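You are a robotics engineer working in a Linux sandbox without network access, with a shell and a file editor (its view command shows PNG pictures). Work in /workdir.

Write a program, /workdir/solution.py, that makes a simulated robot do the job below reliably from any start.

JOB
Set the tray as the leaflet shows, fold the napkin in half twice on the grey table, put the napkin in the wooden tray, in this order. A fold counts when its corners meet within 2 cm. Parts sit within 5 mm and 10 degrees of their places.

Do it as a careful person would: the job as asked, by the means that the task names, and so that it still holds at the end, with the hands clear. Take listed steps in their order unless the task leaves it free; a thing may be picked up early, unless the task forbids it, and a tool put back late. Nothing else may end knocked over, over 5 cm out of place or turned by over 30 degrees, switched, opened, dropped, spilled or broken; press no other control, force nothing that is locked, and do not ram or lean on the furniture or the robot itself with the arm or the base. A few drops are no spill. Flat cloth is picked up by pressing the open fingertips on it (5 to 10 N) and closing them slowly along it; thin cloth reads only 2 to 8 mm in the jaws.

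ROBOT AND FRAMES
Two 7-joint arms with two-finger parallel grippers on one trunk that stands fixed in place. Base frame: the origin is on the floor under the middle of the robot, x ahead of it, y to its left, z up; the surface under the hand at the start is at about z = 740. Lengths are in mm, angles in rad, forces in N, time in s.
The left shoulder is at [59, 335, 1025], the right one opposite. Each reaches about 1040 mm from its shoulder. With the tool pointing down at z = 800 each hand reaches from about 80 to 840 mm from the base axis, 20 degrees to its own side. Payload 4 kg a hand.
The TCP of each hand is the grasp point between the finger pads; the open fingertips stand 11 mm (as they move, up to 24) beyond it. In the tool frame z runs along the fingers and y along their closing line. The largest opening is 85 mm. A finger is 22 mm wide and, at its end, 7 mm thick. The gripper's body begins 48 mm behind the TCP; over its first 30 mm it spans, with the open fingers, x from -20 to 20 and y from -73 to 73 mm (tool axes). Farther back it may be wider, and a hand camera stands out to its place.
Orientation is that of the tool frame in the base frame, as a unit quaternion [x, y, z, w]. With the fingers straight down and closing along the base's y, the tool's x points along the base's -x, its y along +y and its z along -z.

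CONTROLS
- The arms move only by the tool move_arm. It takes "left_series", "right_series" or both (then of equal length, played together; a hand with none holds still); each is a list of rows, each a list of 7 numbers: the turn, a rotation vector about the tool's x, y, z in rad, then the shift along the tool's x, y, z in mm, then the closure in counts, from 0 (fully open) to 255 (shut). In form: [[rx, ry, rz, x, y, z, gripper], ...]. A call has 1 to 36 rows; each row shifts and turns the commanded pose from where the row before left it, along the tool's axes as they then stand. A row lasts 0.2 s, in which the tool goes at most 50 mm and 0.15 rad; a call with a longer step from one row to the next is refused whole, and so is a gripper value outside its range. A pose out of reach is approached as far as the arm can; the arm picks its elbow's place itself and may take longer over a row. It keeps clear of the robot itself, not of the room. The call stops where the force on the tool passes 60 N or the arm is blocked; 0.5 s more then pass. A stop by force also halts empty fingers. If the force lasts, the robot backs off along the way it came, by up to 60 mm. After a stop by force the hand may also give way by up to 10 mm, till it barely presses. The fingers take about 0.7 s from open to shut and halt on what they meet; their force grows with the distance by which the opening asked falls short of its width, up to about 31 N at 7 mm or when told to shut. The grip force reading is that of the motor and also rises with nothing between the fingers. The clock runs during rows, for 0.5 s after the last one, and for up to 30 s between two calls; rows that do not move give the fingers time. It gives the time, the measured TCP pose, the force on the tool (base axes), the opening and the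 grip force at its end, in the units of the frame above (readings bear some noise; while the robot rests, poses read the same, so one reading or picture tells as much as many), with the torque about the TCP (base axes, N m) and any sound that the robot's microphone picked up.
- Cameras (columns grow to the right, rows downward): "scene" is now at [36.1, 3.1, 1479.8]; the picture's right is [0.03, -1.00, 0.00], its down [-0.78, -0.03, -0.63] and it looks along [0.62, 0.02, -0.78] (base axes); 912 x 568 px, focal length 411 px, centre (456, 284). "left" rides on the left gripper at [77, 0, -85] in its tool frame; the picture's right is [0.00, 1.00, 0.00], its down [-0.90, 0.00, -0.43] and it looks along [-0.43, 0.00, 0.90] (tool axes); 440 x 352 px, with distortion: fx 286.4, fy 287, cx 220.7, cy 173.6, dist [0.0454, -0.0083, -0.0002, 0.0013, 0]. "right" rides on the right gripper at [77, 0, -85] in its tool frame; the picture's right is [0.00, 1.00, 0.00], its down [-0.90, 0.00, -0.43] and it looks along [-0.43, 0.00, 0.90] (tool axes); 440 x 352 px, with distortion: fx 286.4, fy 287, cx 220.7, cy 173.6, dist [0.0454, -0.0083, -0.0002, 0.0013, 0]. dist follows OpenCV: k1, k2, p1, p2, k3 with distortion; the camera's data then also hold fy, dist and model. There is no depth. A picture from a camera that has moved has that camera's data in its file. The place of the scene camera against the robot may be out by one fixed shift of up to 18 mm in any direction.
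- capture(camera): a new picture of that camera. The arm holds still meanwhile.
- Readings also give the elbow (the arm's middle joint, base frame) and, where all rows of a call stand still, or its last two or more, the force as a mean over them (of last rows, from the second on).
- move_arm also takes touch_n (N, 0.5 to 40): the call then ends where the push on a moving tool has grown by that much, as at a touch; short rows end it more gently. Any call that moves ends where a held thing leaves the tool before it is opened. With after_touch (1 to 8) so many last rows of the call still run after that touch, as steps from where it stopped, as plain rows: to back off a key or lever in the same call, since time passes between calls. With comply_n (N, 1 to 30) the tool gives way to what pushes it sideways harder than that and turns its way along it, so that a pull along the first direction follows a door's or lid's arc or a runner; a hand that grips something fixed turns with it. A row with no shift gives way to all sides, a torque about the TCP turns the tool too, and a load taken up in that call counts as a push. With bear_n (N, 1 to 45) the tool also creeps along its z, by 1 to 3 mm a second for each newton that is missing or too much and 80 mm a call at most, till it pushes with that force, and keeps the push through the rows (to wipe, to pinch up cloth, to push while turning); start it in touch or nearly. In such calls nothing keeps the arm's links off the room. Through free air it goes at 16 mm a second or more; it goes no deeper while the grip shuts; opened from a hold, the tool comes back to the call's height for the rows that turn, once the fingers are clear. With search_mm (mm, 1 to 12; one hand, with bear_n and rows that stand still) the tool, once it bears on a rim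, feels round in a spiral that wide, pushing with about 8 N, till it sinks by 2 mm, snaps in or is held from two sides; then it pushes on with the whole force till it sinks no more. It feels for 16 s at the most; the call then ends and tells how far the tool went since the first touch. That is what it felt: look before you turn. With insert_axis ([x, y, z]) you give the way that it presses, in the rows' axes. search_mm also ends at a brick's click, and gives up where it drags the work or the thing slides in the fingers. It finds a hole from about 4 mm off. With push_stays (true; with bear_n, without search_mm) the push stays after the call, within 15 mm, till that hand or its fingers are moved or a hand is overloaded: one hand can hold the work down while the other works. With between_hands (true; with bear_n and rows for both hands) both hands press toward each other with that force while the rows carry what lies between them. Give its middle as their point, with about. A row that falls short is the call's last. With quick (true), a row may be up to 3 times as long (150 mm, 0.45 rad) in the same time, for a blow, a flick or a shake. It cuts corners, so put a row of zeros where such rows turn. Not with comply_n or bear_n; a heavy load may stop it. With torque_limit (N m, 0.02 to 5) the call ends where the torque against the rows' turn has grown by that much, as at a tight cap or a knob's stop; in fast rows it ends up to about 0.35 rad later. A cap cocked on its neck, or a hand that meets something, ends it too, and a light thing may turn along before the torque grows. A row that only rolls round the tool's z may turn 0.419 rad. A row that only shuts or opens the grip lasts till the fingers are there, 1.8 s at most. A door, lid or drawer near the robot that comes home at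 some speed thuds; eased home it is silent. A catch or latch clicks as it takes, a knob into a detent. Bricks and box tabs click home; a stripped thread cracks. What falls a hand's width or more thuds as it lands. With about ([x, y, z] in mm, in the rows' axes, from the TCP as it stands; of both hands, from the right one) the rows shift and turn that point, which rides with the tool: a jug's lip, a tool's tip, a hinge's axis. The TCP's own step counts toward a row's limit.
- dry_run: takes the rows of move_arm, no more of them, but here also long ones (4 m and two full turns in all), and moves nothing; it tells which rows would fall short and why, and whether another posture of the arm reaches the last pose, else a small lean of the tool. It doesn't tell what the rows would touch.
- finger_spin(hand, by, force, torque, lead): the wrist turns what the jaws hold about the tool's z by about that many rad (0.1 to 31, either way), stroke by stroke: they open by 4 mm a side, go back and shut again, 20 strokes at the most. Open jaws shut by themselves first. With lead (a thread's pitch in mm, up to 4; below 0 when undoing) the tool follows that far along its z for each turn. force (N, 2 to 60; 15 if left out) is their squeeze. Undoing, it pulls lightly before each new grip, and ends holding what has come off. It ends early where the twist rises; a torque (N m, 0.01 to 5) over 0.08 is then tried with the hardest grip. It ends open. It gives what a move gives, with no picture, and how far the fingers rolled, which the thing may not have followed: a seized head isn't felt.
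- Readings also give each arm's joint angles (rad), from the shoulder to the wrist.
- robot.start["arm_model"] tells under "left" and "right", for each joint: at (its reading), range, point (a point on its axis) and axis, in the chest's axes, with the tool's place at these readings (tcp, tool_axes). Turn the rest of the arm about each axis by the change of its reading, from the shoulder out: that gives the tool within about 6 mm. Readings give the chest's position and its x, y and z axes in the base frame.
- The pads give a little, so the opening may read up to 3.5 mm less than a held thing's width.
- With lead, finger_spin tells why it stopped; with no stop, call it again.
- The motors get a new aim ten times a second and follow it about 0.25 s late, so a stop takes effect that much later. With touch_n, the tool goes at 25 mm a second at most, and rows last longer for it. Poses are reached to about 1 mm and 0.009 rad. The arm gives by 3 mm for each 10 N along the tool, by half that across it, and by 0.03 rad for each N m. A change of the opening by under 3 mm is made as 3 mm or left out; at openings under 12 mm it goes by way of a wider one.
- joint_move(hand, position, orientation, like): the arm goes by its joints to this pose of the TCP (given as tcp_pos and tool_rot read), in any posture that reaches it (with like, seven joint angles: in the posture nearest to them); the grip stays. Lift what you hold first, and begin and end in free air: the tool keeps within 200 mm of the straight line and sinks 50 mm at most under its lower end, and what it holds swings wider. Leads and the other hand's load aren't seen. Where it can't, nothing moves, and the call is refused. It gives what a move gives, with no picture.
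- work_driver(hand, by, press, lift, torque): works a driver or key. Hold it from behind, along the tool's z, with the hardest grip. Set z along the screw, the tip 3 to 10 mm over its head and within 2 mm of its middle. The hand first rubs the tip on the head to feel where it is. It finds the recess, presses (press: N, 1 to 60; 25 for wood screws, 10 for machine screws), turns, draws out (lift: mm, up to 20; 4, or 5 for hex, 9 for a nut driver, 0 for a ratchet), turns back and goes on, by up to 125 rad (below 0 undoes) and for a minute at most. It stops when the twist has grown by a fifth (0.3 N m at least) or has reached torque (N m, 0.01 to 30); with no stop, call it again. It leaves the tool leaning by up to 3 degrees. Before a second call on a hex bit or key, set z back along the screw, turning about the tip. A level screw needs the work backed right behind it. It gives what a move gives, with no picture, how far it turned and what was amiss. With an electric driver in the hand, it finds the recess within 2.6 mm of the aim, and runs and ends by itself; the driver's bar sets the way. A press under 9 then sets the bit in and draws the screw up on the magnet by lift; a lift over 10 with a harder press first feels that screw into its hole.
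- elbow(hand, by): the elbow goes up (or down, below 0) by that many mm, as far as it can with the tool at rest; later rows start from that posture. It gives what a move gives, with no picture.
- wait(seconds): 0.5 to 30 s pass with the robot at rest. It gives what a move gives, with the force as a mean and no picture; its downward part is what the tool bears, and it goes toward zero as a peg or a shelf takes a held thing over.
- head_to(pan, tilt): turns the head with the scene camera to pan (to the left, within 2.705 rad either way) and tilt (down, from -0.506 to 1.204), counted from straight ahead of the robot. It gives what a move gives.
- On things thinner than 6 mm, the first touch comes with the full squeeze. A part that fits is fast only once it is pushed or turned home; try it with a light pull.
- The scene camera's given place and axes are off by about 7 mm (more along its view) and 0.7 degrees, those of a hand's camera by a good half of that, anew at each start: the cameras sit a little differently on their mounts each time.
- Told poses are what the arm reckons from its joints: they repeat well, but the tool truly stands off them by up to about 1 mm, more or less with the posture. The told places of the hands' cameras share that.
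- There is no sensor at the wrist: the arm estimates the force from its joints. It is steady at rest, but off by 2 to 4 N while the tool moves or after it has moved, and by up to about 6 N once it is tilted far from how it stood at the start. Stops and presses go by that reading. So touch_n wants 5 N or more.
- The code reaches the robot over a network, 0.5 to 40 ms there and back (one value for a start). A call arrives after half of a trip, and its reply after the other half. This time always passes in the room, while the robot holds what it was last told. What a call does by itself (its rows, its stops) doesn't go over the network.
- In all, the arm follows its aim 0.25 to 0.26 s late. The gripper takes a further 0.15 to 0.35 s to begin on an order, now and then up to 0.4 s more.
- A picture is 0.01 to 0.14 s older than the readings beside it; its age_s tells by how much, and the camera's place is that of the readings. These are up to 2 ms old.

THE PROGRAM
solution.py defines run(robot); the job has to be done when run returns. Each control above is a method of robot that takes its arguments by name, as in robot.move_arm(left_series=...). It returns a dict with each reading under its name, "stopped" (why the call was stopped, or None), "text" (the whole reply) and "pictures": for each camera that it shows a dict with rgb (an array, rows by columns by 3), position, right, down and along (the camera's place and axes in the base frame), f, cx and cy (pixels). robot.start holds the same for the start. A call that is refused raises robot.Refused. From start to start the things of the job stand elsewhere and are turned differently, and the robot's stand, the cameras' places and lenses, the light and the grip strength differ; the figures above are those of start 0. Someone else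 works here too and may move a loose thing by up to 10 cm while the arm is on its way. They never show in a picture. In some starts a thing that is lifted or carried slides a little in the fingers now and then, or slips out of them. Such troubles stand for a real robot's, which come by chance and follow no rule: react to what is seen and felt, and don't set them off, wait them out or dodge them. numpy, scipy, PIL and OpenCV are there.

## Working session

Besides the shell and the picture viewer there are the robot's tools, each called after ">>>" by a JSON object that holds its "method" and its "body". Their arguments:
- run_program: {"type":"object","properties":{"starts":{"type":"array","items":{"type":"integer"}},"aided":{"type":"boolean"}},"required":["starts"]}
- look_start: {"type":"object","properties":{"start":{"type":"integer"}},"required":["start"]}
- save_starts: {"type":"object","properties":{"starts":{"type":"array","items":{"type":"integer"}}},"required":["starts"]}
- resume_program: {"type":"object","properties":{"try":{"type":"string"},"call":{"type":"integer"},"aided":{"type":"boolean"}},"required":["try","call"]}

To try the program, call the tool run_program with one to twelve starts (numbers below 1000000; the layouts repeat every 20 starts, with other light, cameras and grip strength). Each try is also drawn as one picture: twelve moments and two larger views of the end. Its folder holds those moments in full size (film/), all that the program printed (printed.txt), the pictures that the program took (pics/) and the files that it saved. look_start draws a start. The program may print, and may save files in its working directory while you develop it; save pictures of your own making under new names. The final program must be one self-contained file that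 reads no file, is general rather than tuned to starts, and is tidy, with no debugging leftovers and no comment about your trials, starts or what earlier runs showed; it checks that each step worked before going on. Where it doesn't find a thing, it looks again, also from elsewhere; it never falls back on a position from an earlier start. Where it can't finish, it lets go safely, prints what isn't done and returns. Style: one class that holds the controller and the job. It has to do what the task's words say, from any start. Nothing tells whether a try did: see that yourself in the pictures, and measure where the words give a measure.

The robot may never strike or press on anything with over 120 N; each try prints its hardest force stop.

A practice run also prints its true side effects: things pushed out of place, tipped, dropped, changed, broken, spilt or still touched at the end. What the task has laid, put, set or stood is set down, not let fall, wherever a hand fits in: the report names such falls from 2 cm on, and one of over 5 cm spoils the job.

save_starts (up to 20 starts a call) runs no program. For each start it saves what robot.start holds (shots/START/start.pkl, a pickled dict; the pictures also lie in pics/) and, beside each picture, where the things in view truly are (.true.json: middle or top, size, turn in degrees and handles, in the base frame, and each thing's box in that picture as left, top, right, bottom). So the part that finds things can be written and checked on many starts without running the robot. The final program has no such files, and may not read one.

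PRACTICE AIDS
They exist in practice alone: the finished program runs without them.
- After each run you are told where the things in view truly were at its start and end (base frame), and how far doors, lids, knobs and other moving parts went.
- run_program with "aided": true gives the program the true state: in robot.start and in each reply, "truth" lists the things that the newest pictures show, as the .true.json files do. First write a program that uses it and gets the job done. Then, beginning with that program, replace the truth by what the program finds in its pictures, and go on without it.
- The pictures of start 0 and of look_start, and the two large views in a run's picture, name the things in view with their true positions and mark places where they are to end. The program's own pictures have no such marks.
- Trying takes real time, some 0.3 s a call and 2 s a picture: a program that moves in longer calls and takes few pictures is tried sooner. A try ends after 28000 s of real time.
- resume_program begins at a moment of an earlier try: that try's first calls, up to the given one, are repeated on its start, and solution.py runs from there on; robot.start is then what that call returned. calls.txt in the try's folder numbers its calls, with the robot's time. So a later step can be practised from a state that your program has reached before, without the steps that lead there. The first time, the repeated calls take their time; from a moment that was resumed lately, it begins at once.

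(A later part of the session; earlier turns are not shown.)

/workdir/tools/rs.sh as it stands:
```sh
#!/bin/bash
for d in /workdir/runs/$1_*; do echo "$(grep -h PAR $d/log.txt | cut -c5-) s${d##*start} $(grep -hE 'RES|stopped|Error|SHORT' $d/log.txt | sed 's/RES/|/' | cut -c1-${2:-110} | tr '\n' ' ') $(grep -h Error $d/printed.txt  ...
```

```bash
cd /workdir; cat tools/edge.py; cat exp/e15.py; ls runs | sed 's/_start.*//' | sort | uniq -c | tail -40 | tr '\n' ' '
```

```text
X=np.array([1.0,0,0]); Y=np.array([0,1.0,0])
def corners(b):
    n=[t for t in b.last.get('truth',[]) if t['name']=='napkin']
    return np.array(n[0]['own_corners'],float) if n else None
def edge_pose(E,R,w,n):
    y=R[:,1]*np.sign(R[:,1]@n); return E-tip(w)*R[:,2]-y*w/2,R
def fold1b(b,C,o,front,y0,over=30,w=45,f=8,gam=0.0,bias=0):
    K=C[o]; right=(K[0]+K[1])/2; left=(K[3]+K[2])/2; u=unit(flat(left-right)); v=-perp(u)
    P={'right':flat(right)+u*15+v*bias+TZ*Z,'left':flat(left)-u*15+v*bias+TZ*Z}; D={'right':-u,'left':-u}
    R0={'right':tool(head(u)),'left':tool(head(-u))}; L={"right":-u*0,"left":np.zeros(3)}
    take(b,'f1',P,R0,L,w,f,D=D); H=152-w/2; span=np.linalg.norm(P['left']-P['right'])+4
    path(b,P,R0,L,v,[(0,30,0),(0,H+25,dict(left=0.2,right=0))],D,step=15)
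    u=along(np.pi/2-gam); v=-perp(u); a=np.array([front,y0+13,TZ]); P={'right':a,'left':a+u*span}; D={'right':-u,'left':-u}
    R0={'right':tool(head(u)),'left':tool(head(-u))}; L={"right":-u*0,"left":np.zeros(3)}; r=H-over; A=lambda x:dict(left=0.35,right=x)
    path(b,P,R0,L,v,[(-12,H+25,A(0))],D,step=18); b.show('f1 up'); b.snap('scene','f1up')
    path(b,P,R0,L,v,[(-12,r+8,A(0))]+[(-10+(r+10)*np.sin(t),8+r*np.cos(t),A(0.25*t/1.57)) for t in np.linspace(0.3,1.57,5)],D,step=12); b.show('f1 down')
    b.move(**{h:[(None,None,cnt(30),1)] for h in HS})
    path(b,P,R0,L,v,[(r+20,50,A(0.25)),(r+20,90,A(0.1))],D,step=20)
    C1=view(b,'f1end',a+u*130+v*40); gaps('f1',C1[o],((0,1),(3,2)),u,v); log('over',front-C1[o][:,0])
    return C1
def overhang(c,front):
    x=front-c[0]; z=max(TZ+1-c[2],0); return x if x<0 else np.hypot(x,z)*(1+0.08*min(z/30,1))
def shift(b,m,d,w=70,h='left'):
    p,R=reach(h,m+Z*14,tool(0),w=w); q,_=reach(h,m+d+Z*14,tool(0),w=w)
    swing(b,h,p+Z*100,R); b.go(h,(p,None,cnt(w)),(None,None,None,1),step=30); b.go(h,(None,None,None,5),bear_n=5); g=b.pose(h)[0]+d
    b.go(h,(g,),step=8,bear_n=5); b.go(h,(g+Z*100,))
def to_edge(b,C,o,front,ids,off,want=26):
    for i in range(3):
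        K=C[o]; ov=np.mean([overhang(K[j],front) for j in ids]); log('overhang',round(ov),K[ids].tolist())
        if abs(ov-want)<4: break
        m=np.array([front-ov+85,K[ids,1].mean()+off,TZ]); shift(b,m,X*(ov-want)); C=view(b,'e%d'%i,m)
    return C
def clamp(b,c,front,tag,th=0.9,yaw=0.2,w=64,depth=26,out=16):
    """right hand takes the overhanging corner c by its faces"""
    h='right'; d=along(np.pi/2-yaw); R=tilted(tool(head(perp(d))),-d*th); n=-Z
    E=np.array([front-out,c[1]+depth,TZ]); at=lambda s,z,w1=w:edge_pose(E+d*s+Z*z,R,w1,n)
    swing(b,h,at(-50,90)[0],R); b.go(h,(*at(-55,-5),cnt(w)),at(-55,-38),step=20); b.snap(h,tag+'0')
    b.go(h,at(-6,-38),step=12); b.snap(h,tag+'1')
    b.go(h,at(0,-2),step=8); b.snap(h,tag+'2')
    ws=[w,48,32,16]
    b.go(h,*[x for w1 in ws[1:] for x in (at(0,-2,w1),(None,None,cnt(w1),1))],(None,None,255,1)); b.snap(h,tag+'3'); b.show(tag+' shut',[h])
    p,R=b.pose(h); log('in hand',np.round((corners(b)-p)@R-[0,0,tip(0)]).tolist())
    return p+tip(0)*R[:,2],R
def fold2b(b,C,o,front,shift=45):
    K=C[o]; c=(K[0]+K[1])/2; e=(K[3]+K[2])/2; u=unit(flat(e-c)); v=-perp(u); c=flat(c)+TZ*Z; c[0]=front-np.mean([overhang(k,front) for k in K[:2]]); e[0]=front-np.mean([overhang(k,front) for k in K[2:]]); u=unit(flat(e-c)); v=-perp(u)
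    h='left'; w=45; Pl=c+u*20+v*(151+6-w/2); Rl=tool(head(u)); p,R=reach(h,Pl+Z*7,Rl,u*0.15,w=w); swing(b,h,p+Z*130+v*30,R)
    Pr,Rr=clamp(b,c,front,'k')
    b.go(h,(p+Z*30,None,cnt(w)),(p,),(None,None,None,1)); pinch(b,[h],w,8); b.show('f2 shut'); b.snap(h,'k4'); Pr=flat(Pr)+TZ*Z
    def way(pts,dx=0,dy=0,**kw):
        b.move(right=[(Pr+u*(s+dy)+v*(x+dx)+Z*z-tip(0)*Rr[:,2],Rr) for x,s,z in pts],left=[reach('left',Pl+u*(s+dy)+v*(x+dx)+Z*z,Rl,u*0.15) for x,s,z in pts],**kw)
    x=50; s0=shift
    way([(10,5,30),(x,40,110),(x,50,200),(x,s0-60,305)],step=18); b.snap('scene','s0'); b.show('hang'); log(corners(b)[o])
    way([(x,s0-50,278),(x,s0-5,245),(x,s0+75,170),(x,s0+135,125),(x,s0+85,112)],step=14); b.snap('scene','s1'); b.snap('right','s2')
    K=corners(b)[o]; t=(K[2]+K[3])/2-c; log('target',t@v,t@u); x=t@v; s0=t@u
    way([(x,s0+35,80),(x,s0+8,40),(x,s0,12)],step=12); b.snap('right','s3'); log(corners(b)[o]); b.show('down')
    p,R=b.pose('right'); E=p+tip(0)*R[:,2]
    b.move(right=[edge_pose(E,R,20,-Z),(None,None,cnt(20),1),edge_pose(E-u*40+Z*5,R,20,-Z),edge_pose(E-u*50+Z*60,R,20,-Z)],left=[(None,None,None,1)]*4,step=10)
    p,R=b.pose('left'); b.go('left',(None,None,cnt(30),1),(p+v*20+Z*45,),(p+v*20+Z*90,),step=15)
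    C1=view(b,'f2end',c+u*(s0+75)+v*(x+60)); log('RES f2',rel(C1,o)); return C1
S=[0,1,3,4,7,8,11,12,13,14,17,19]
def slay(b,C,o,w,a,mode,hz):
    K=C[o]; near=(K[0]+K[3])/2; far=(K[1]+K[2])/2; u=unit(flat(far-near)); v=perp(u); c=flat(near)+TZ*Z; m=c+u*a
    P={'left':m-v*15,'right':m-v*(149-22)+u*3}
    R0={'left':tool(head(v)),'right':tool(head(-v))}; L={'left':v*0.2,'right':-v*0.2}; D={'left':v,'right':-v}
    take(b,'f2',P,R0,L,w,9,D=D); ws='w%.0f/%.0f'%tuple(b.last[h+'_gripper_width'] for h in HS); b.snap('left','g0')
    lam=a+w/2; H=303-lam; P={'left':P['left']-u*a+v*2,'right':P['right']-u*a-v*2}; s0=40
    path(b,P,R0,L,u,[(a+10,30,0),(70,110,0),(70,200,0),(s0-15,H+20,0)],step=18); b.snap('scene','s0'); K=corners(b)[o]
    ws+=' hang '+' '.join('%d,%d,%d'%(k@u,k@v,k[2]) for k in K-flat(b.pose('left')[0])-Z*TZ)
    path(b,P,R0,L,u,[(s0-15,H,0),(s0+25,H-35,0),(s0+110,H-105,0),(s0+165,H-152,0),(s0+120,H-165,0)],step=14); b.snap('left','g1')
    K=corners(b)[o]; t=(K[1]+K[2])/2-c; ws+=' target %d,%d'%(t@u-s0,t@v); P={h:P[h]+flat(t) for h in HS}
    ln=-0.5 if mode=='lean' else 0; e=lam+0.35*(hz-5)
    path(b,P,R0,L,u,[(e+28,62,ln/2),(e+6,max(hz+10,30),ln),(e,hz,ln)],step=12); b.snap('left','g2'); b.show('down')
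    al=lambda *x,**kw:b.move(**{h:x for h in HS},**kw)
    if mode=='lean':
        al((None,None,cnt(22),1)); b.snap('left','g3'); path(b,P,R0,L,u,[(e-45,hz+8,ln),(e-55,hz+70,ln/2)],step=10)
    elif mode=='drop':
        al((None,None,cnt(80),1)); b.snap('left','g3'); path(b,P,R0,L,u,[(e,hz+70,0)],step=15)
    else:
        p={h:b.pose(h)[0] for h in HS}; al((None,None,None,4),bear_n=3); p={h:b.pose(h)[0] for h in HS}; xs=np.linspace(6,w,6)
        b.move(**{h:[y for x in xs for y in ((p[h]-u*x/2,None,cnt(x),2),)] for h in HS},bear_n=3); b.snap('left','g3')
        b.move(**{h:[(b.pose(h)[0]+Z*70,)] for h in HS})
    C1=view(b,'g4',c+t+u*70-v*75); log('RES',ws,'->',rel(C1,o),'z',(C1[o][:,2]-TZ).astype(int).tolist())
def main(b):
    b.loose=True
    k=S.index(START%20); V=[(44,19,'lean',25),(44,19,'drop',30),(44,19,'lean',12),(64,29,'lean',35),(64,29,'drop',45),(64,29,'lean',20),(50,36,'press',8),(50,36,'press',8),(50,36,'drop',40),(50,36,'lean',25),(44,19,'lean',35),(64,29,'drop',25)][k]; log('PAR',V)
    C,o=begin(b); C=fold1(b,C,o); slay(b,C,o,*V)
      1 002       1 003       4 004       6 005       3 006       3 007       3 008       2 009       1 010       6 011       2 012       6 013       1 014       6 015      12 016      12 017      12 018      12 019      11 020       1 021       1 022       1 023       1 024       1 025       1 026       1 027       1 028      12 029      12 030       3 031      12 032      10 033 
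```

View /workdir/start0/pics/000_scene.png

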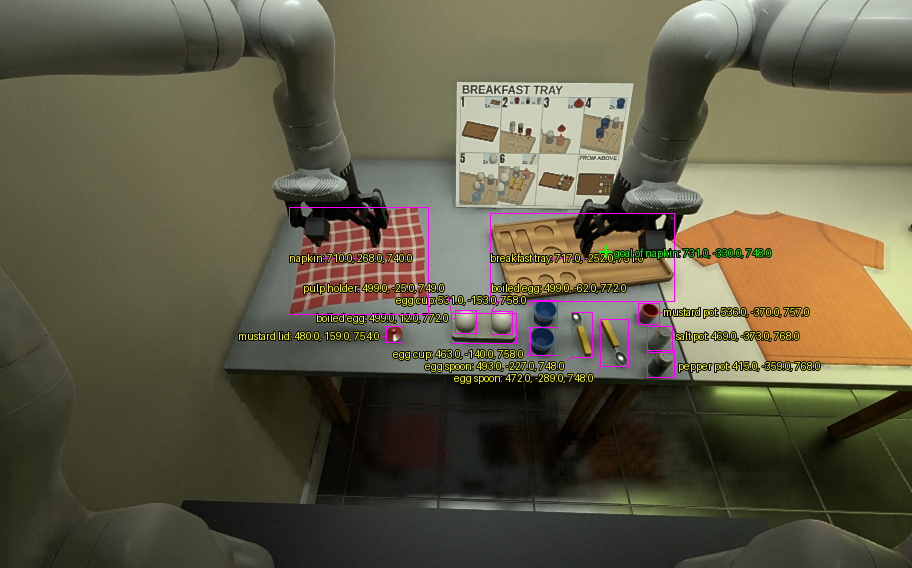

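```bash
cd /workdir; for r in 016 017 018 019 020; do echo == $r; tools/rs.sh $r 70 | cut -c1-190; done; grep -l jog exp/*.py
```

```text
== 016
(42, 16, 24) (60, 8, 24, 6, True) s13   SHORT left [ -2.   0. -15.] []   SHORT right [ -2.  -0. -15.] []  
(42, 16, 24) (60, 8, 24, 6, True) s4   SHORT left [ -1.   1. -11.] []   SHORT right [ -0.  -1. -15.] []   stopped: stopped in row 9 (right hand): the held thing left the tool  
(42, 9, 24) (32, 8, 24, 5, True) s12  
(42, 9, 24) (32, 8, 24, 5, True) s3   SHORT right [ -3.   3. -10.] []  
(50, 16, 24) (45, 16, 24, 6, True) s1   stopped: stopped in row 4 (right hand): the held thing left the tool  
(50, 16, 24) (45, 16, 24, 6, True) s11   SHORT left [ -2.   1. -12.] []   SHORT right [ -1.  -1. -11.] []   stopped: stopped in row 10 (left hand): the held thing left the tool  
(50, 5, 24) (45, 4, 24, 6, True) s17  
(50, 5, 24) (45, 4, 24, 6, True) s7  
(50, 9, 24) (45, 8, 24, 6, True) s0  
(50, 9, 24) (45, 8, 24, 6, True) s8   SHORT right [ 5. -9. -3.] []  
(60, 9, 24) (45, 16, 24, 6, False) s14   SHORT right [ -1.   1. -11.] []   SHORT right [ -0.   1. -13.] []  
(60, 9, 24) (45, 16, 24, 6, False) s6   stopped: stopped in row 23 (left hand): the arm was blocked (upper a  
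== 017
{'ins': 12} C 0 s3   SHORT right [ -0.  -1. -10.] []  
{'ins': 12} C 2 s8  
{'ins': 12} C 3 s14  
{'slow': True} C 0 s1  
{'slow': True} C 1 s7  
{'slow': True} C 3 s13   stopped: stopped in row 10 (left hand): the held thing left the tool  
{'w': 44, 'f': 12, 'ins': 14, 'ln': 0.14} C 1 s4   SHORT right [ -1.  -1. -12.] []  
{'w': 44, 'f': 12, 'ins': 14, 'ln': 0.14} C 2 s11  
{'w': 44, 'f': 12, 'ins': 14, 'ln': 0.14} C 3 s17   SHORT left [ -2.  -1. -11.] []   SHORT right [ -1.   0. -13.] []  
{} C 0 s0  
{} C 1 s6   stopped: stopped in row 2 (left hand): the arm was blocked; the comm  
{} C 2 s12  
== 018
100 45 s12 | f1 301,18 295,23 -9,5 M310 | f2 w2/2 hang -17,-17 -4,3 -11,-17 -> 43,-21 14,-2 -8,6 M57 | a w4/2 hang -23,-33 2,-8 -9,-2 -> 43,-32 -1,-4 -2,4 M57 | b w4/2 hang -21,-34 3,-11 -6,
100 45 s3 | f1 299,15 293,20 -10,3 M309 | f2 w4/2 hang -6,-34 0,6 -6,4 -> 35,-27 0,13 -51,6 M92  
100 55 s17 | f1 300,-30 292,-22 -10,5 M311 | f2 w3/3 hang -3,-44 -4,-25 4,3 -> 31,-44 12,-17 -24,17 M82 | a w5/4 hang -29,-39 -5,-20 -29,-9 -> 29,-39 11,-18 19,-9 M48 | b w4/4 hang -26,-49 -
100 55 s7 | f1 300,18 296,21 -8,4 M308 | f2 w11/10 hang 0,10 0,47 1,48 -> 143,-47 98,44 56,94 M165  
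50 45 s0 | f1 303,4 295,10 -10,4 M313 | f2 w5/2 hang 0,47 15,31 15,56 -> 237,57 155,51 149,71 M243  
50 45 s8 | f1 300,12 294,16 -10,5 M310 | f2 w2/2 hang -6,9 2,-13 20,32 -> 6,23 5,-15 -33,38 M65 | a w7/2 hang 5,21 12,-8 23,27 -> 2,29 -9,-12 -36,43 M61 | b w2/2 hang 0,40 35,-26 10,62 -> 25
50 55 s13 | f1 300,4 295,8 -9,5 M309 | f2 w4/4 hang -23,-16 -23,-13 0,13 -> 7,-15 26,-11 -7,16 M42 | a w3/3 hang -25,-29 -25,-52 3,18 -> 7,-19 25,-40 -10,25 M73 | b w5/2 hang -6,-37 -2,-59 -
50 55 s4 | f1 297,7 293,11 -11,5 M308 | f2 w4/2 hang -27,-14 1,-8 -5,9 -> -2,-15 -3,1 -6,14 M29 | a w4/2 hang 0,-7 12,8 3,25 -> 4,-5 15,28 2,39 M44 | b w1/1 hang 0,-5 8,32 0,42 -> 3,-5 14,29
75 45 s1 | f1 299,10 293,14 -11,5 M310 | f2 w8/7 hang -3,-22 17,9 8,18 -> 9,-43 -6,28 -9,38 M83  
75 45 s11 | f1 300,2 295,8 -9,5 M309 | f2 w4/4 hang -17,-29 -17,-52 -3,4 -> 35,-27 25,-45 -4,13 M64 | a w7/6 hang -30,-29 -16,-27 -34,-11 -> 35,-30 20,-28 11,0 M46 | b w6/6 hang -30,-33 -17,
75 55 s14 | f1 299,15 294,19 -10,5 M309 | f2 w9/9 hang 0,-30 8,-12 7,20 -> 87,-58 72,12 65,8 M104  
75 55 s6 | f1 299,8 295,11 -9,5 M308 | f2 w8/2 hang -8,-30 -3,-20 11,8 -> 35,-30 10,-16 -22,28 M81 | a w2/2 hang 0,-62 21,-21 0,24 -> 10,-65 -24,3 -30,71 M141  
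== 019
55 0 18 0 s0 | f1 -9,5 -8,1 | f2 w2/3 31,4 28,17 4,0 M32   stopped: stopped in row 5 (left hand): the held thing left the tool;  
55 0 18 0.25 s8 | f1 -9,-1 -8,-1   SHORT right [ -1.   1. -10.] [] | f2 w4/9 24,8 34,30 38,43 M57 | a w0/0 22,6 37,27 42,39 M57  
55 8 40 0 s4 | f1 -13,16 -11,2   SHORT right [ -1.  -2. -11.] [] | f2 w5/9 48,45 63,140 20,89 M153  
55 8 40 0.2 s13 | f1 -8,0 -7,1   SHORT right [ -3.   1. -10.] [] | f2 w4/10 27,23 43,91 12,62 M100  
70 0 18 0 s1 | f1 -8,-1 -7,0 | f2 w4/4 15,-21 15,-16 -6,-1 M29 | a w0/0 6,-19 9,-17 22,5 M28  
70 0 18 0.25 s11 | f1 -9,2 -8,-1 | f2 w3/5 19,3 16,14 19,4 M21 | a w2/1 42,-14 48,31 46,2 M57  
70 8 40 0 s6   stopped: stopped in row 1 (left hand): the arm was blocked (upper ar  
70 8 40 0.2 s14 | f1 -7,0 -7,1   SHORT right [ -3.   1. -11.] [] | f2 w7/6 23,6 23,11 21,6 M25 | a w3/3 11,2 4,6 9,-13 M19  
85 0 18 0 s3 | f1 -15,16 -12,1   SHORT right [ -1.   0. -10.] [] | f2 w4/4 34,10 28,28 30,17 M39 | a w0/0 27,15 22,33 25,20 M39  
85 0 18 0.25 s12 | f1 -8,0 -7,1   SHORT right [-3.  3. -9.] [] | f2 w3/10 22,3 43,44 -47,57 M90  
85 8 40 0 s7 | f1 -8,1 -8,1   SHORT left [ -2.  -6. -10.] [] | f2 w3/10 22,9 6,49 -11,35 M49 | a w0/10 19,-2 38,34 17,39 M50  
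85 8 40 0.2 s17 | f1 118,248 -35,9  
== 020
(0,) s14 | w3 z45: -19,-21,1 -28,-47,1 z85: -34,-68,1 -26,-107,24 z125: -27,-12  
(0,) s4 | w7 z45: -16,-31,1 -25,-29,1 z85: -8,-93,1 -13,-97,5 z125: -7,-123,41  
(0,) s7 | w7 z45: -17,-34,1 -27,-33,1 z85: -2,-97,4 -17,-97,15 z125: -12,-113,  
(1,) s12 | w4 z45: -9,-22,1 -18,-18,1 z85: -26,-54,3 -37,-46,8 z125: -12,-140,1  
(1,) s17 | w10 z45: -12,-23,1 -21,-21,1 z85: -29,-58,1 -36,-63,2 z125: -15,-133  
(50, 14, 0.6, 10) s11   stopped: stopped in row 13 (left hand): the arm was blocked; the com  
(50, 18, 0, 0) s0   SHORT right [-3.  4. -9.] []   stopped: stopped in row 16 (right hand): the force on the tool passe  
(50, 18, 0.3, 25) s3   stopped: stopped in row 14 (left hand): the arm was blocked; the com  
(60, 16, 0.3, 25) s13   stopped: stopped in row 12 (left hand): the arm was blocked; the com  
(60, 22, 0, 0) s8 | w3/6 44,-1 22,13 1,7 M44  
(60, 22, 0.6, 0) s1   stopped: stopped in row 10 (right hand): the held thing left the too  
exp/e9.py
```

```bash
cd /workdir; cat src/a_head.py src/b_motion.py src/dev.py src/z_tail.py
```

```text
"""Set the breakfast tray, fold the napkin in half twice and lay it in the tray.

Lengths are in mm, angles in rad, forces in N; places are in the robot's base frame.
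"""
from types import SimpleNamespace as Record

import cv2
import numpy as np
from scipy.ndimage import map_coordinates
from scipy.optimize import least_squares
from scipy.spatial.transform import Rotation

X, Y, Z = np.eye(3)
TABLE = 740.0

# The robot.
HANDS = ("left", "right")
SHOULDER = {"left": np.array([59, 335, 1025.0]), "right": np.array([59, -335, 1025.0])}
UPPER_ARM, FOREARM, HAND = 420.8, 314.3, 309.0
NEAREST, FARTHEST = 265.0, 712.0  # usable distances from shoulder to wrist
CAMERA_AT, CAMERA_AXIS = np.array([77, 0, -85.0]), np.array([-0.43, 0, 0.903])
OPEN = 85.0


def unit(v):
    return np.asarray(v, float) / np.linalg.norm(v)


def flat(v):
    return np.array([v[0], v[1], 0.0])


def left_of(v):
    return np.array([-v[1], v[0], 0.0])


def heading(v):
    return np.arctan2(v[1], v[0])


def toward(angle):
    return np.array([np.cos(angle), np.sin(angle), 0.0])


def wrap(angle):
    return (angle + np.pi) % (2 * np.pi) - np.pi


def apart(a, b):
    """Level distance between points."""
    return np.linalg.norm(np.asarray(a)[..., :2] - np.asarray(b)[..., :2], axis=-1)


def grid(*axes):
    return np.stack(np.meshgrid(*axes, indexing="ij"), -1).reshape(-1, len(axes)).astype(float)


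def tool(yaw, lean=0.0, side=0.0):
    """Tool axes: fingers down, camera toward yaw, leaning away from the camera and sideways."""
    c, s = np.cos(yaw), np.sin(yaw)
    return np.array([[c, s, 0], [s, -c, 0], [0, 0, -1]]) @ Rotation.from_rotvec([side, lean, 0]).as_matrix()


def tool_angles(axes):
    """Yaw, lean and side of these tool axes."""
    up = axes.T @ -Z
    axis = np.cross(up, Z)
    tilt = axis * np.arctan2(np.linalg.norm(axis), up[2]) / max(np.linalg.norm(axis), 1e-9)
    upright = axes @ Rotation.from_rotvec(-tilt).as_matrix()
    return np.array([heading(upright[:, 0]), tilt[1], tilt[0]])


def tilted(axes, lean):
    """The axes with the wrist leant along a level vector, by its length."""
    return Rotation.from_rotvec(np.cross(Z, flat(lean))).as_matrix() @ axes


def fingertip(opening):
    """How far the fingertips stand beyond the TCP."""
    return np.sqrt(56.8 ** 2 - (37 - (OPEN - opening) / 2) ** 2) - 32


def ring(x, y, rx, ry, height, count=20):
    """Points of an ellipse, each as x, y, height and the angle of its outward normal."""
    a = np.arange(count) * 2 * np.pi / count
    normal = np.arctan2(rx * np.sin(a), ry * np.cos(a))
    return np.c_[x + rx * np.cos(a), y + ry * np.sin(a), np.full(count, height), normal]


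def circles(*sizes):
    return np.vstack([np.zeros((0, 4))] + [ring(0, 0, r, r, height) for r, height in sizes])


def box(x, y, length, width, height, step=7, corner=3):
    """Points of a rectangle without its rounded corners, in the form that ring gives."""
    def spread(size):
        return np.linspace(corner - size / 2, size / 2 - corner, max(2, round(size / step)))
    points = []
    for s in (-1, 1):
        points += [(x + t, y + s * width / 2, height, s * np.pi / 2) for t in spread(length)]
        points += [(x + s * length / 2, y + t, height, (1 - s) * np.pi / 2) for t in spread(width)]
    return np.array(points)


# The tray, in its own frame: x toward the insert, y toward the row of pots.
POT_PLACES = {"mustard pot": (150, 78.5), "pepper pot": (100, 78.5), "salt pot": (50, 78.5)}
CUP_PLACES = ((62, 2.3), (62, -71.8))
SPOON_PLACES = ((118, -32.8), (158, -32.8))
COMPARTMENT = (-80, 0)
TRAY_FLOOR, RECESS_FLOOR, INSERT_TOP, TRAY_RIM = 8.0, 12.0, 16.0, 22.0
LID_SEAT, EGG_SEAT, HOLDER_SEAT = 27.0, 16.0, 4.0  # heights above the foot of what bears them
RECESSES = np.vstack([ring(*at, 18, 18, INSERT_TOP, 24) for at in POT_PLACES.values()]
                     + [ring(*at, 24.5, 24.5, INSERT_TOP, 24) for at in CUP_PLACES]
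                     + [box(*at, 27, 114, INSERT_TOP, corner=9) for at in SPOON_PLACES])

# How things look: rims are edges, body is the profile (radius, height) of a round thing, and
# the spots have the hue. Discs (x, radius) up to height stand for a thing as an obstacle.
# It is gripped offset along its x, where it is width wide, with the fingertips at tips.
SHAPES = {
    "cup": Record(rims=circles((20.4, 35.5), (11, 15)), body=[(23, 35.5), (21, 0)], hue="blue",
                  spots=circles((18, 36)), discs=[(0, 24)], height=36, width=48, tips=20),
    "mustard": Record(rims=circles((17.4, 33.5), (14.1, 33.5)), body=[(17.4, 33.5), (15, 0)], hue="red",
                      spots=circles((12, 34)), discs=[(0, 17.5)], height=34, width=35, tips=17),
    "lid": Record(rims=np.vstack([ring(0, 0, 17.3, 17.3, 8, 32), ring(0, 0, 7, 7, 21, 8)]), hue="red",
                  spots=circles((12, 10)), discs=[(0, 17.5)], height=28, width=14, tips=13),
    "spoon": Record(rims=np.vstack([ring(37, 0, 15.5, 11, 6), box(-20.5, 0, 64, 12, 14)]), hue="yellow",
                    spots=box(-20.5, 0, 54, 4, 16), discs=[(-45, 8), (-30, 8), (-15, 8), (3, 8), (37, 14)],
                    height=16, width=12, tips=5, offset=-8),
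    "egg": Record(rims=circles(), hue="grey", spots=circles((12, 40)),
                  body=[(7, 54.5), (12.5, 50), (17, 44), (20, 36), (21.5, 26), (20.3, 17), (17, 10), (12, 4)],
                  discs=[(0, 21.5)], height=56, width=43, tips=19.5),
    "shaker": Record(rims=circles((11.1, 56)), body=[(11.1, 56), (15.5, 50), (15.7, 44), (14.5, 0)],
                     hue="grey", spots=circles((7, 57)), discs=[(0, 15)], height=57, width=30, tips=28),
    "holder": Record(rims=box(0, 0, 132, 60, 18, corner=10), hue="grey", spots=box(0, 0, 120, 50, 18, 30),
                     discs=[(x, 33) for x in (-42, -14, 14, 42)], height=18),
    "tray": Record(rims=np.vstack([RECESSES[::3], box(0, 0, 380, 230, TRAY_RIM - 3, 20, 20)]), hue="wood",
                   spots=box(0, 0, 320, 170, INSERT_TOP, 60, 20), height=TRAY_RIM,
                   discs=[]),
}
PART_COUNTS = {"cup": 2, "mustard": 1, "lid": 1, "spoon": 2, "egg": 2, "shaker": 2}
GOOD_MATCH = {"cup": 0.3, "mustard": 0.4, "lid": 0.42, "spoon": 0.4, "egg": 0.35, "shaker": 0.3}


class BreakfastJob:
    """The controller and the job. A step that cannot be finished raises RuntimeError."""

    def __init__(self, robot):
        self.robot = robot
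        self.now = robot.start
        self.asked = dict.fromkeys(HANDS, OPEN)  # the opening last asked of each gripper
        self.mount = {camera: np.zeros(6) for camera in HANDS + ("scene",)}  # camera corrections
        self.grey = {}  # the table's colour in each camera
        self.front = None  # x of the table's front edge
        self.tray = None
        self.holder = None
        self.parts = []
        self.held = None

    # ------------------------------------------------------------------ motion

    def pose(self, hand):
        return (np.array(self.now[hand + "_tcp_pos"], float),
                Rotation.from_quat(self.now[hand + "_tool_rot"]).as_matrix())

    def opening(self, hand):
        return self.now[hand + "_gripper_width"]

    def waypoints(self, hand, way):
        """States (position, tool angles, opening) from the present one along the way.

        A waypoint is (position, axes, opening, least number of rows); what is None or left
        out stays. The yaw keeps within half a turn of the arm's direction, as the wrist does.
        """
        last = [*self.pose(hand), self.asked[hand]]
        states = []
        for point in [()] + list(way):
            for i, value in enumerate(point[:3]):
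                if value is not None:
                    last[i] = value
            angles, arm = tool_angles(last[1]), heading(last[0] - SHOULDER[hand])
            angles[0] = arm + wrap(angles[0] - arm)
            states.append(np.r_[last[0], angles, last[2]])
        return states

    def move(self, ways, step=25.0, turn=0.12, **options):
        """Moves each hand along its way, in step with the other. Tells why it stopped, if so."""
        states = {hand: self.waypoints(hand, way) for hand, way in ways.items()}
        rows = {hand: [] for hand in ways}
        for i, points in enumerate(zip(*ways.values())):
            changes = np.array([path[i + 1] - path[i] for path in states.values()])
            count = int(np.ceil(max(np.linalg.norm(changes[:, :3], axis=1).max() / step,
                                    np.linalg.norm(changes[:, 3:6], axis=1).max() / turn,
                                    *[point[3] if len(point) > 3 else 1 for point in points])))
            for hand, path in states.items():
                between = np.linspace(path[i], path[i + 1], count + 1)
                for a, b in zip(between, between[1:]):
                    axes = tool(*a[3:6])
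                    spin = Rotation.from_matrix(axes.T @ tool(*b[3:6])).as_rotvec()
                    closure = np.clip(3 * (OPEN - b[6]), 0, 255)
                    rows[hand].append(np.r_[spin, axes.T @ (b[:3] - a[:3]), closure].tolist())
        for hand, path in states.items():
            self.asked[hand] = path[-1][6]
        for i in range(0, len(next(iter(rows.values()))), 36):
            series = {hand + "_series": its[i:i + 36] for hand, its in rows.items()}
            self.now = self.robot.move_arm(**series, **options)
            if self.now["stopped"]:
                return self.now["stopped"]
        return None

    def go(self, hand, *way, **options):
        return self.move({hand: way}, **options)

    def grip(self, hand, opening):
        self.go(hand, (None, None, opening))

    @staticmethod
    def stretch(hand, position, axes):
        return np.linalg.norm(position - HAND * axes[:, 2] - SHOULDER[hand])

    @staticmethod
    def posture(hand, position, axes):
        """Joint angles near this pose with the elbow straight above the arm's line."""
        wrist = position - HAND * axes[:, 2] - SHOULDER[hand]
        span = np.clip(np.linalg.norm(wrist), NEAREST - 20, UPPER_ARM + FOREARM - 2)
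        arm, mirror = heading(wrist), 1 if hand == "right" else -1
        lift = (np.arctan2(np.hypot(*wrist[:2]), wrist[2])
                - np.arccos((UPPER_ARM ** 2 + span ** 2 - FOREARM ** 2) / (2 * UPPER_ARM * span)))
        bend = np.arccos((span ** 2 - UPPER_ARM ** 2 - FOREARM ** 2) / (2 * UPPER_ARM * FOREARM))
        rest = Rotation.from_euler("ZY", [arm, lift + bend]).inv() * Rotation.from_matrix(axes)
        twist, pitch, roll = rest.as_euler("ZYZ")
        if abs(twist) > 2.2:
            twist, pitch, roll = wrap(twist + np.pi), -pitch, roll + np.pi
        return np.array([mirror * arm, lift, 0, bend, -mirror * twist, pitch, mirror * wrap(np.pi - roll)])

    def travel(self, hand, position, axes):
        """Takes an empty hand to a pose through the free air above everything on the table."""
        safe = TABLE + 155
        here = self.pose(hand)[0]
        if here[2] < safe - 5:
            self.go(hand, (flat(here) + safe * Z,), step=35)
        above = flat(position) + max(position[2], safe) * Z
        try:
            self.now = self.robot.joint_move(hand=hand, position=above.tolist(),
                                             orientation=Rotation.from_matrix(axes).as_quat().tolist(),
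                                             like=self.posture(hand, above, axes).tolist())
            stopped = self.now["stopped"]
        except self.robot.Refused:
            stopped = self.go(hand, (above, axes), step=40)
        if not stopped and position[2] < safe:
            stopped = self.go(hand, (position, axes), step=35)
        if stopped:
            raise RuntimeError(f"the {hand} arm was stopped on its way: {stopped}")

    def park(self, hand):
        """Stretches the arm out high at its own side, clear of the other and of the head's view."""
        self.travel(hand, np.array([740, SHOULDER[hand][1], 1140]), tool(0, 0.95))

    def viewpoint(self, hand, target, distance, yaw=0.0, lean=0.3):
        """A pose in reach with the camera aimed at the target; yaw counts from the arm's direction."""
        outward = unit(flat(target - SHOULDER[hand]))
        for extra in sorted(np.arange(-0.8, 0.9, 0.04), key=abs):
            axes = tilted(tool(heading(outward) + yaw, lean), -extra * outward)
            position = target - axes @ (CAMERA_AXIS * distance + CAMERA_AT)
            if NEAREST + 35 < self.stretch(hand, position, axes) < FARTHEST - 10:
                break
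        return position, axes



# ======== dev harness ========
import os, time, pickle, traceback
START=int(os.getcwd().split('start')[-1].split('_')[0]) if 'start' in os.getcwd() else 0
def log(*a):
    with open('log.txt','a') as f: print(*a,file=f)
KN={'egg cup':'cup','boiled egg':'egg','egg spoon':'spoon','salt pot':'shaker','pepper pot':'shaker','mustard pot':'mustard','mustard lid':'lid','breakfast tray':'tray','pulp holder':'holder'}
class Spy:
    def __init__(s,r): s.r=r; s.start=r.start; s.Refused=r.Refused; s.n=0; s.k=0; s.truth=r.start.get('truth') or []; s.job=None; s.inhand=None; s.known={}; s.ey=0
    def things(s,kind): return [t for t in s.truth if KN.get(t['name'])==kind]
    def near(s,kind,at):
        T=s.things(kind); return min(T,key=lambda t:apart(t['centre'],at)) if T else None
    def __getattr__(s,name):
        def f(**kw):
            try: r=getattr(s.r,name)(**kw)
            except s.r.Refused as e: log('  refused',name,str(e)[:100]); raise
            s.n+=1; s.truth=r.get('truth') or s.truth
            if 'left_elbow' in r: s.ey=max(s.ey,r['left_elbow'][1])
            if name=='capture':
                c=kw['camera']; tag='p%03d'%s.k; s.k+=1; pic=r['pictures'][c]
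                pickle.dump(dict(pic=pic,camera=c,truth=r.get('truth'),mount=s.job.mount[c].copy(),grey=s.job.grey.get(c),gap=s.job.asked.get(c),call=s.n),open(tag+'.pkl','wb')); cv2.imwrite(tag+'.png',pic['rgb'][:,:,::-1])
            if r.get('stopped'): log('  [%d] stopped:'%s.n,r['stopped'][11:70],np.round(r['right_tcp_pos']),'w',r['right_gripper_width'],'F',r['right_force'])
            if name=='move_arm' and 'out of reach' in r['text']: log('  [%d] SHORT'%s.n,[l[:140] for l in r['text'].split('\n') if 'reach' in l])
            if 'right_tcp_pos' in r and s.truth: s.watch(r)
            return r
        return f
    def watch(s,r):
        h=s.job.held; p=np.array(r['right_tcp_pos']); R=Rotation.from_quat(r['right_tool_rot']).as_matrix()
        if h is None: s.inhand=None
        else:
            t=s.near(h.kind,p)
            if t:
                v=np.r_[(np.array(t['centre'])-p)@R,t['tilt']]
                if s.inhand is not None and abs(v-s.inhand).max()>2.5: log('  [%d] SLIDE'%s.n,h.kind,s.inhand.round(),'->',v.round(),'at',t['centre'],'w',r['right_gripper_width'])
                s.inhand=v
        for name in KN:
            T=[np.array(t['centre']) for t in s.truth if t['name']==name]; old=s.known.get(name,[])
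            if len(T)<len(old): continue
            for c in T:
                if len(T)==len(old) and min(np.linalg.norm(c-o) for o in old)>2.5 and not (h is not None and KN[name]==h.kind): log('  [%d] MOVED'%s.n,name,[o.tolist() for o in old],'->',c,'tcp',p.round())
            s.known[name]=T
class Dev(BreakfastJob):
    def err(s,f):
        if not hasattr(f,'at'): return 'none'
        t=s.robot.near(f.kind,f.at)
        if t is None: return '%s s%.2f'%(f.kind,f.score)
        e=f.at[:2]-t['centre'][:2]; o='%s s%.2f e(%.1f,%.1f)'%(t['name'].replace('egg ','').replace(' pot',''),f.score,*e)
        if f.kind in('spoon','tray'): o+=' %.1fd'%np.degrees(wrap(f.yaw-np.radians(t['yaw']+90*(f.kind=='spoon'))))
        return o
    def spot_tray(s): super().spot_tray(); log('spot',s.err(s.tray),'front',s.front)
    def close_in_on_tray(s,*a): super().close_in_on_tray(*a); log('close',s.err(s.tray))
    def fit_tray(s,*a,**k):
        n=super().fit_tray(*a,**k); log('  fit n',n,s.err(s.tray),*([s.mount['right'][:3].round(1),np.degrees(s.mount['right'][3:]).round(2)] if k else [])); return n
    def body_light(s,v,p):
        x=super().body_light(v,p); log('light',s.err(p),round(x,2)); return x
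    def find_parts(s):
        try: super().find_parts()
        finally: log('parts',*[s.err(p)+';' for p in s.parts+[s.holder] if p],'front',s.front)
    def sight(s,*a):
        f=super().sight(*a); log('  sight p%d'%(s.robot.k-1),s.err(f)); return f
    def seek(s,p): log('  SEEK',p.kind); super().seek(p); log('  found',s.err(p))
    def plan_grasp(s,*a):
        r=super().plan_grasp(*a); log('  plan',*([tool_angles(r[0])[:2].round(2),tool_angles(r[1])[0].round(2)] if r else ['NONE'])); return r
    def release(s):
        t=s.robot.near(s.held.kind,s.pose('right')[0]); log('  release',t and (t['foot_top_z'],t['tilt']),'w',s.opening('right'),'Fz',s.now['right_force'][2]); super().release()
    def set_part(s,part,name,place):
        log('[%d]'%s.robot.n,name); super().set_part(part,name,place); t=s.robot.near(part.kind,part.at); T=s.robot.things('tray')
        if t: log('SET',name,'off',(np.array(t['centre'][:2])-place()[0][:2]).round(1),'z',t['foot_top_z'],'tilt',t['tilt'])
def run(robot):
    t=time.time(); spy=Spy(robot); job=spy.job=Dev(spy)
    try: (globals().get('main') or Dev.run)(job)
    except Exception: log('CRASH',traceback.format_exc())
    spy.watch=lambda r:0; log('real',round(time.time()-t),'clock',job.now['clock'],'calls',spy.n)
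    if globals().get('AWAY',True):
        try:
            robot.head_to(pan=-2.5,tilt=-0.3)
            for h in HANDS: job.park(h); job.go(h,(np.array([640,SHOULDER[h][1],1400]),tool(0,2.5)),step=45,turn=0.14)
        except Exception: pass
    def run(self):
        try:
            self.find_things()
            self.set_tray()
        except RuntimeError as trouble:
            print("Not done:", trouble)


def run(robot):
    BreakfastJob(robot).run()
```

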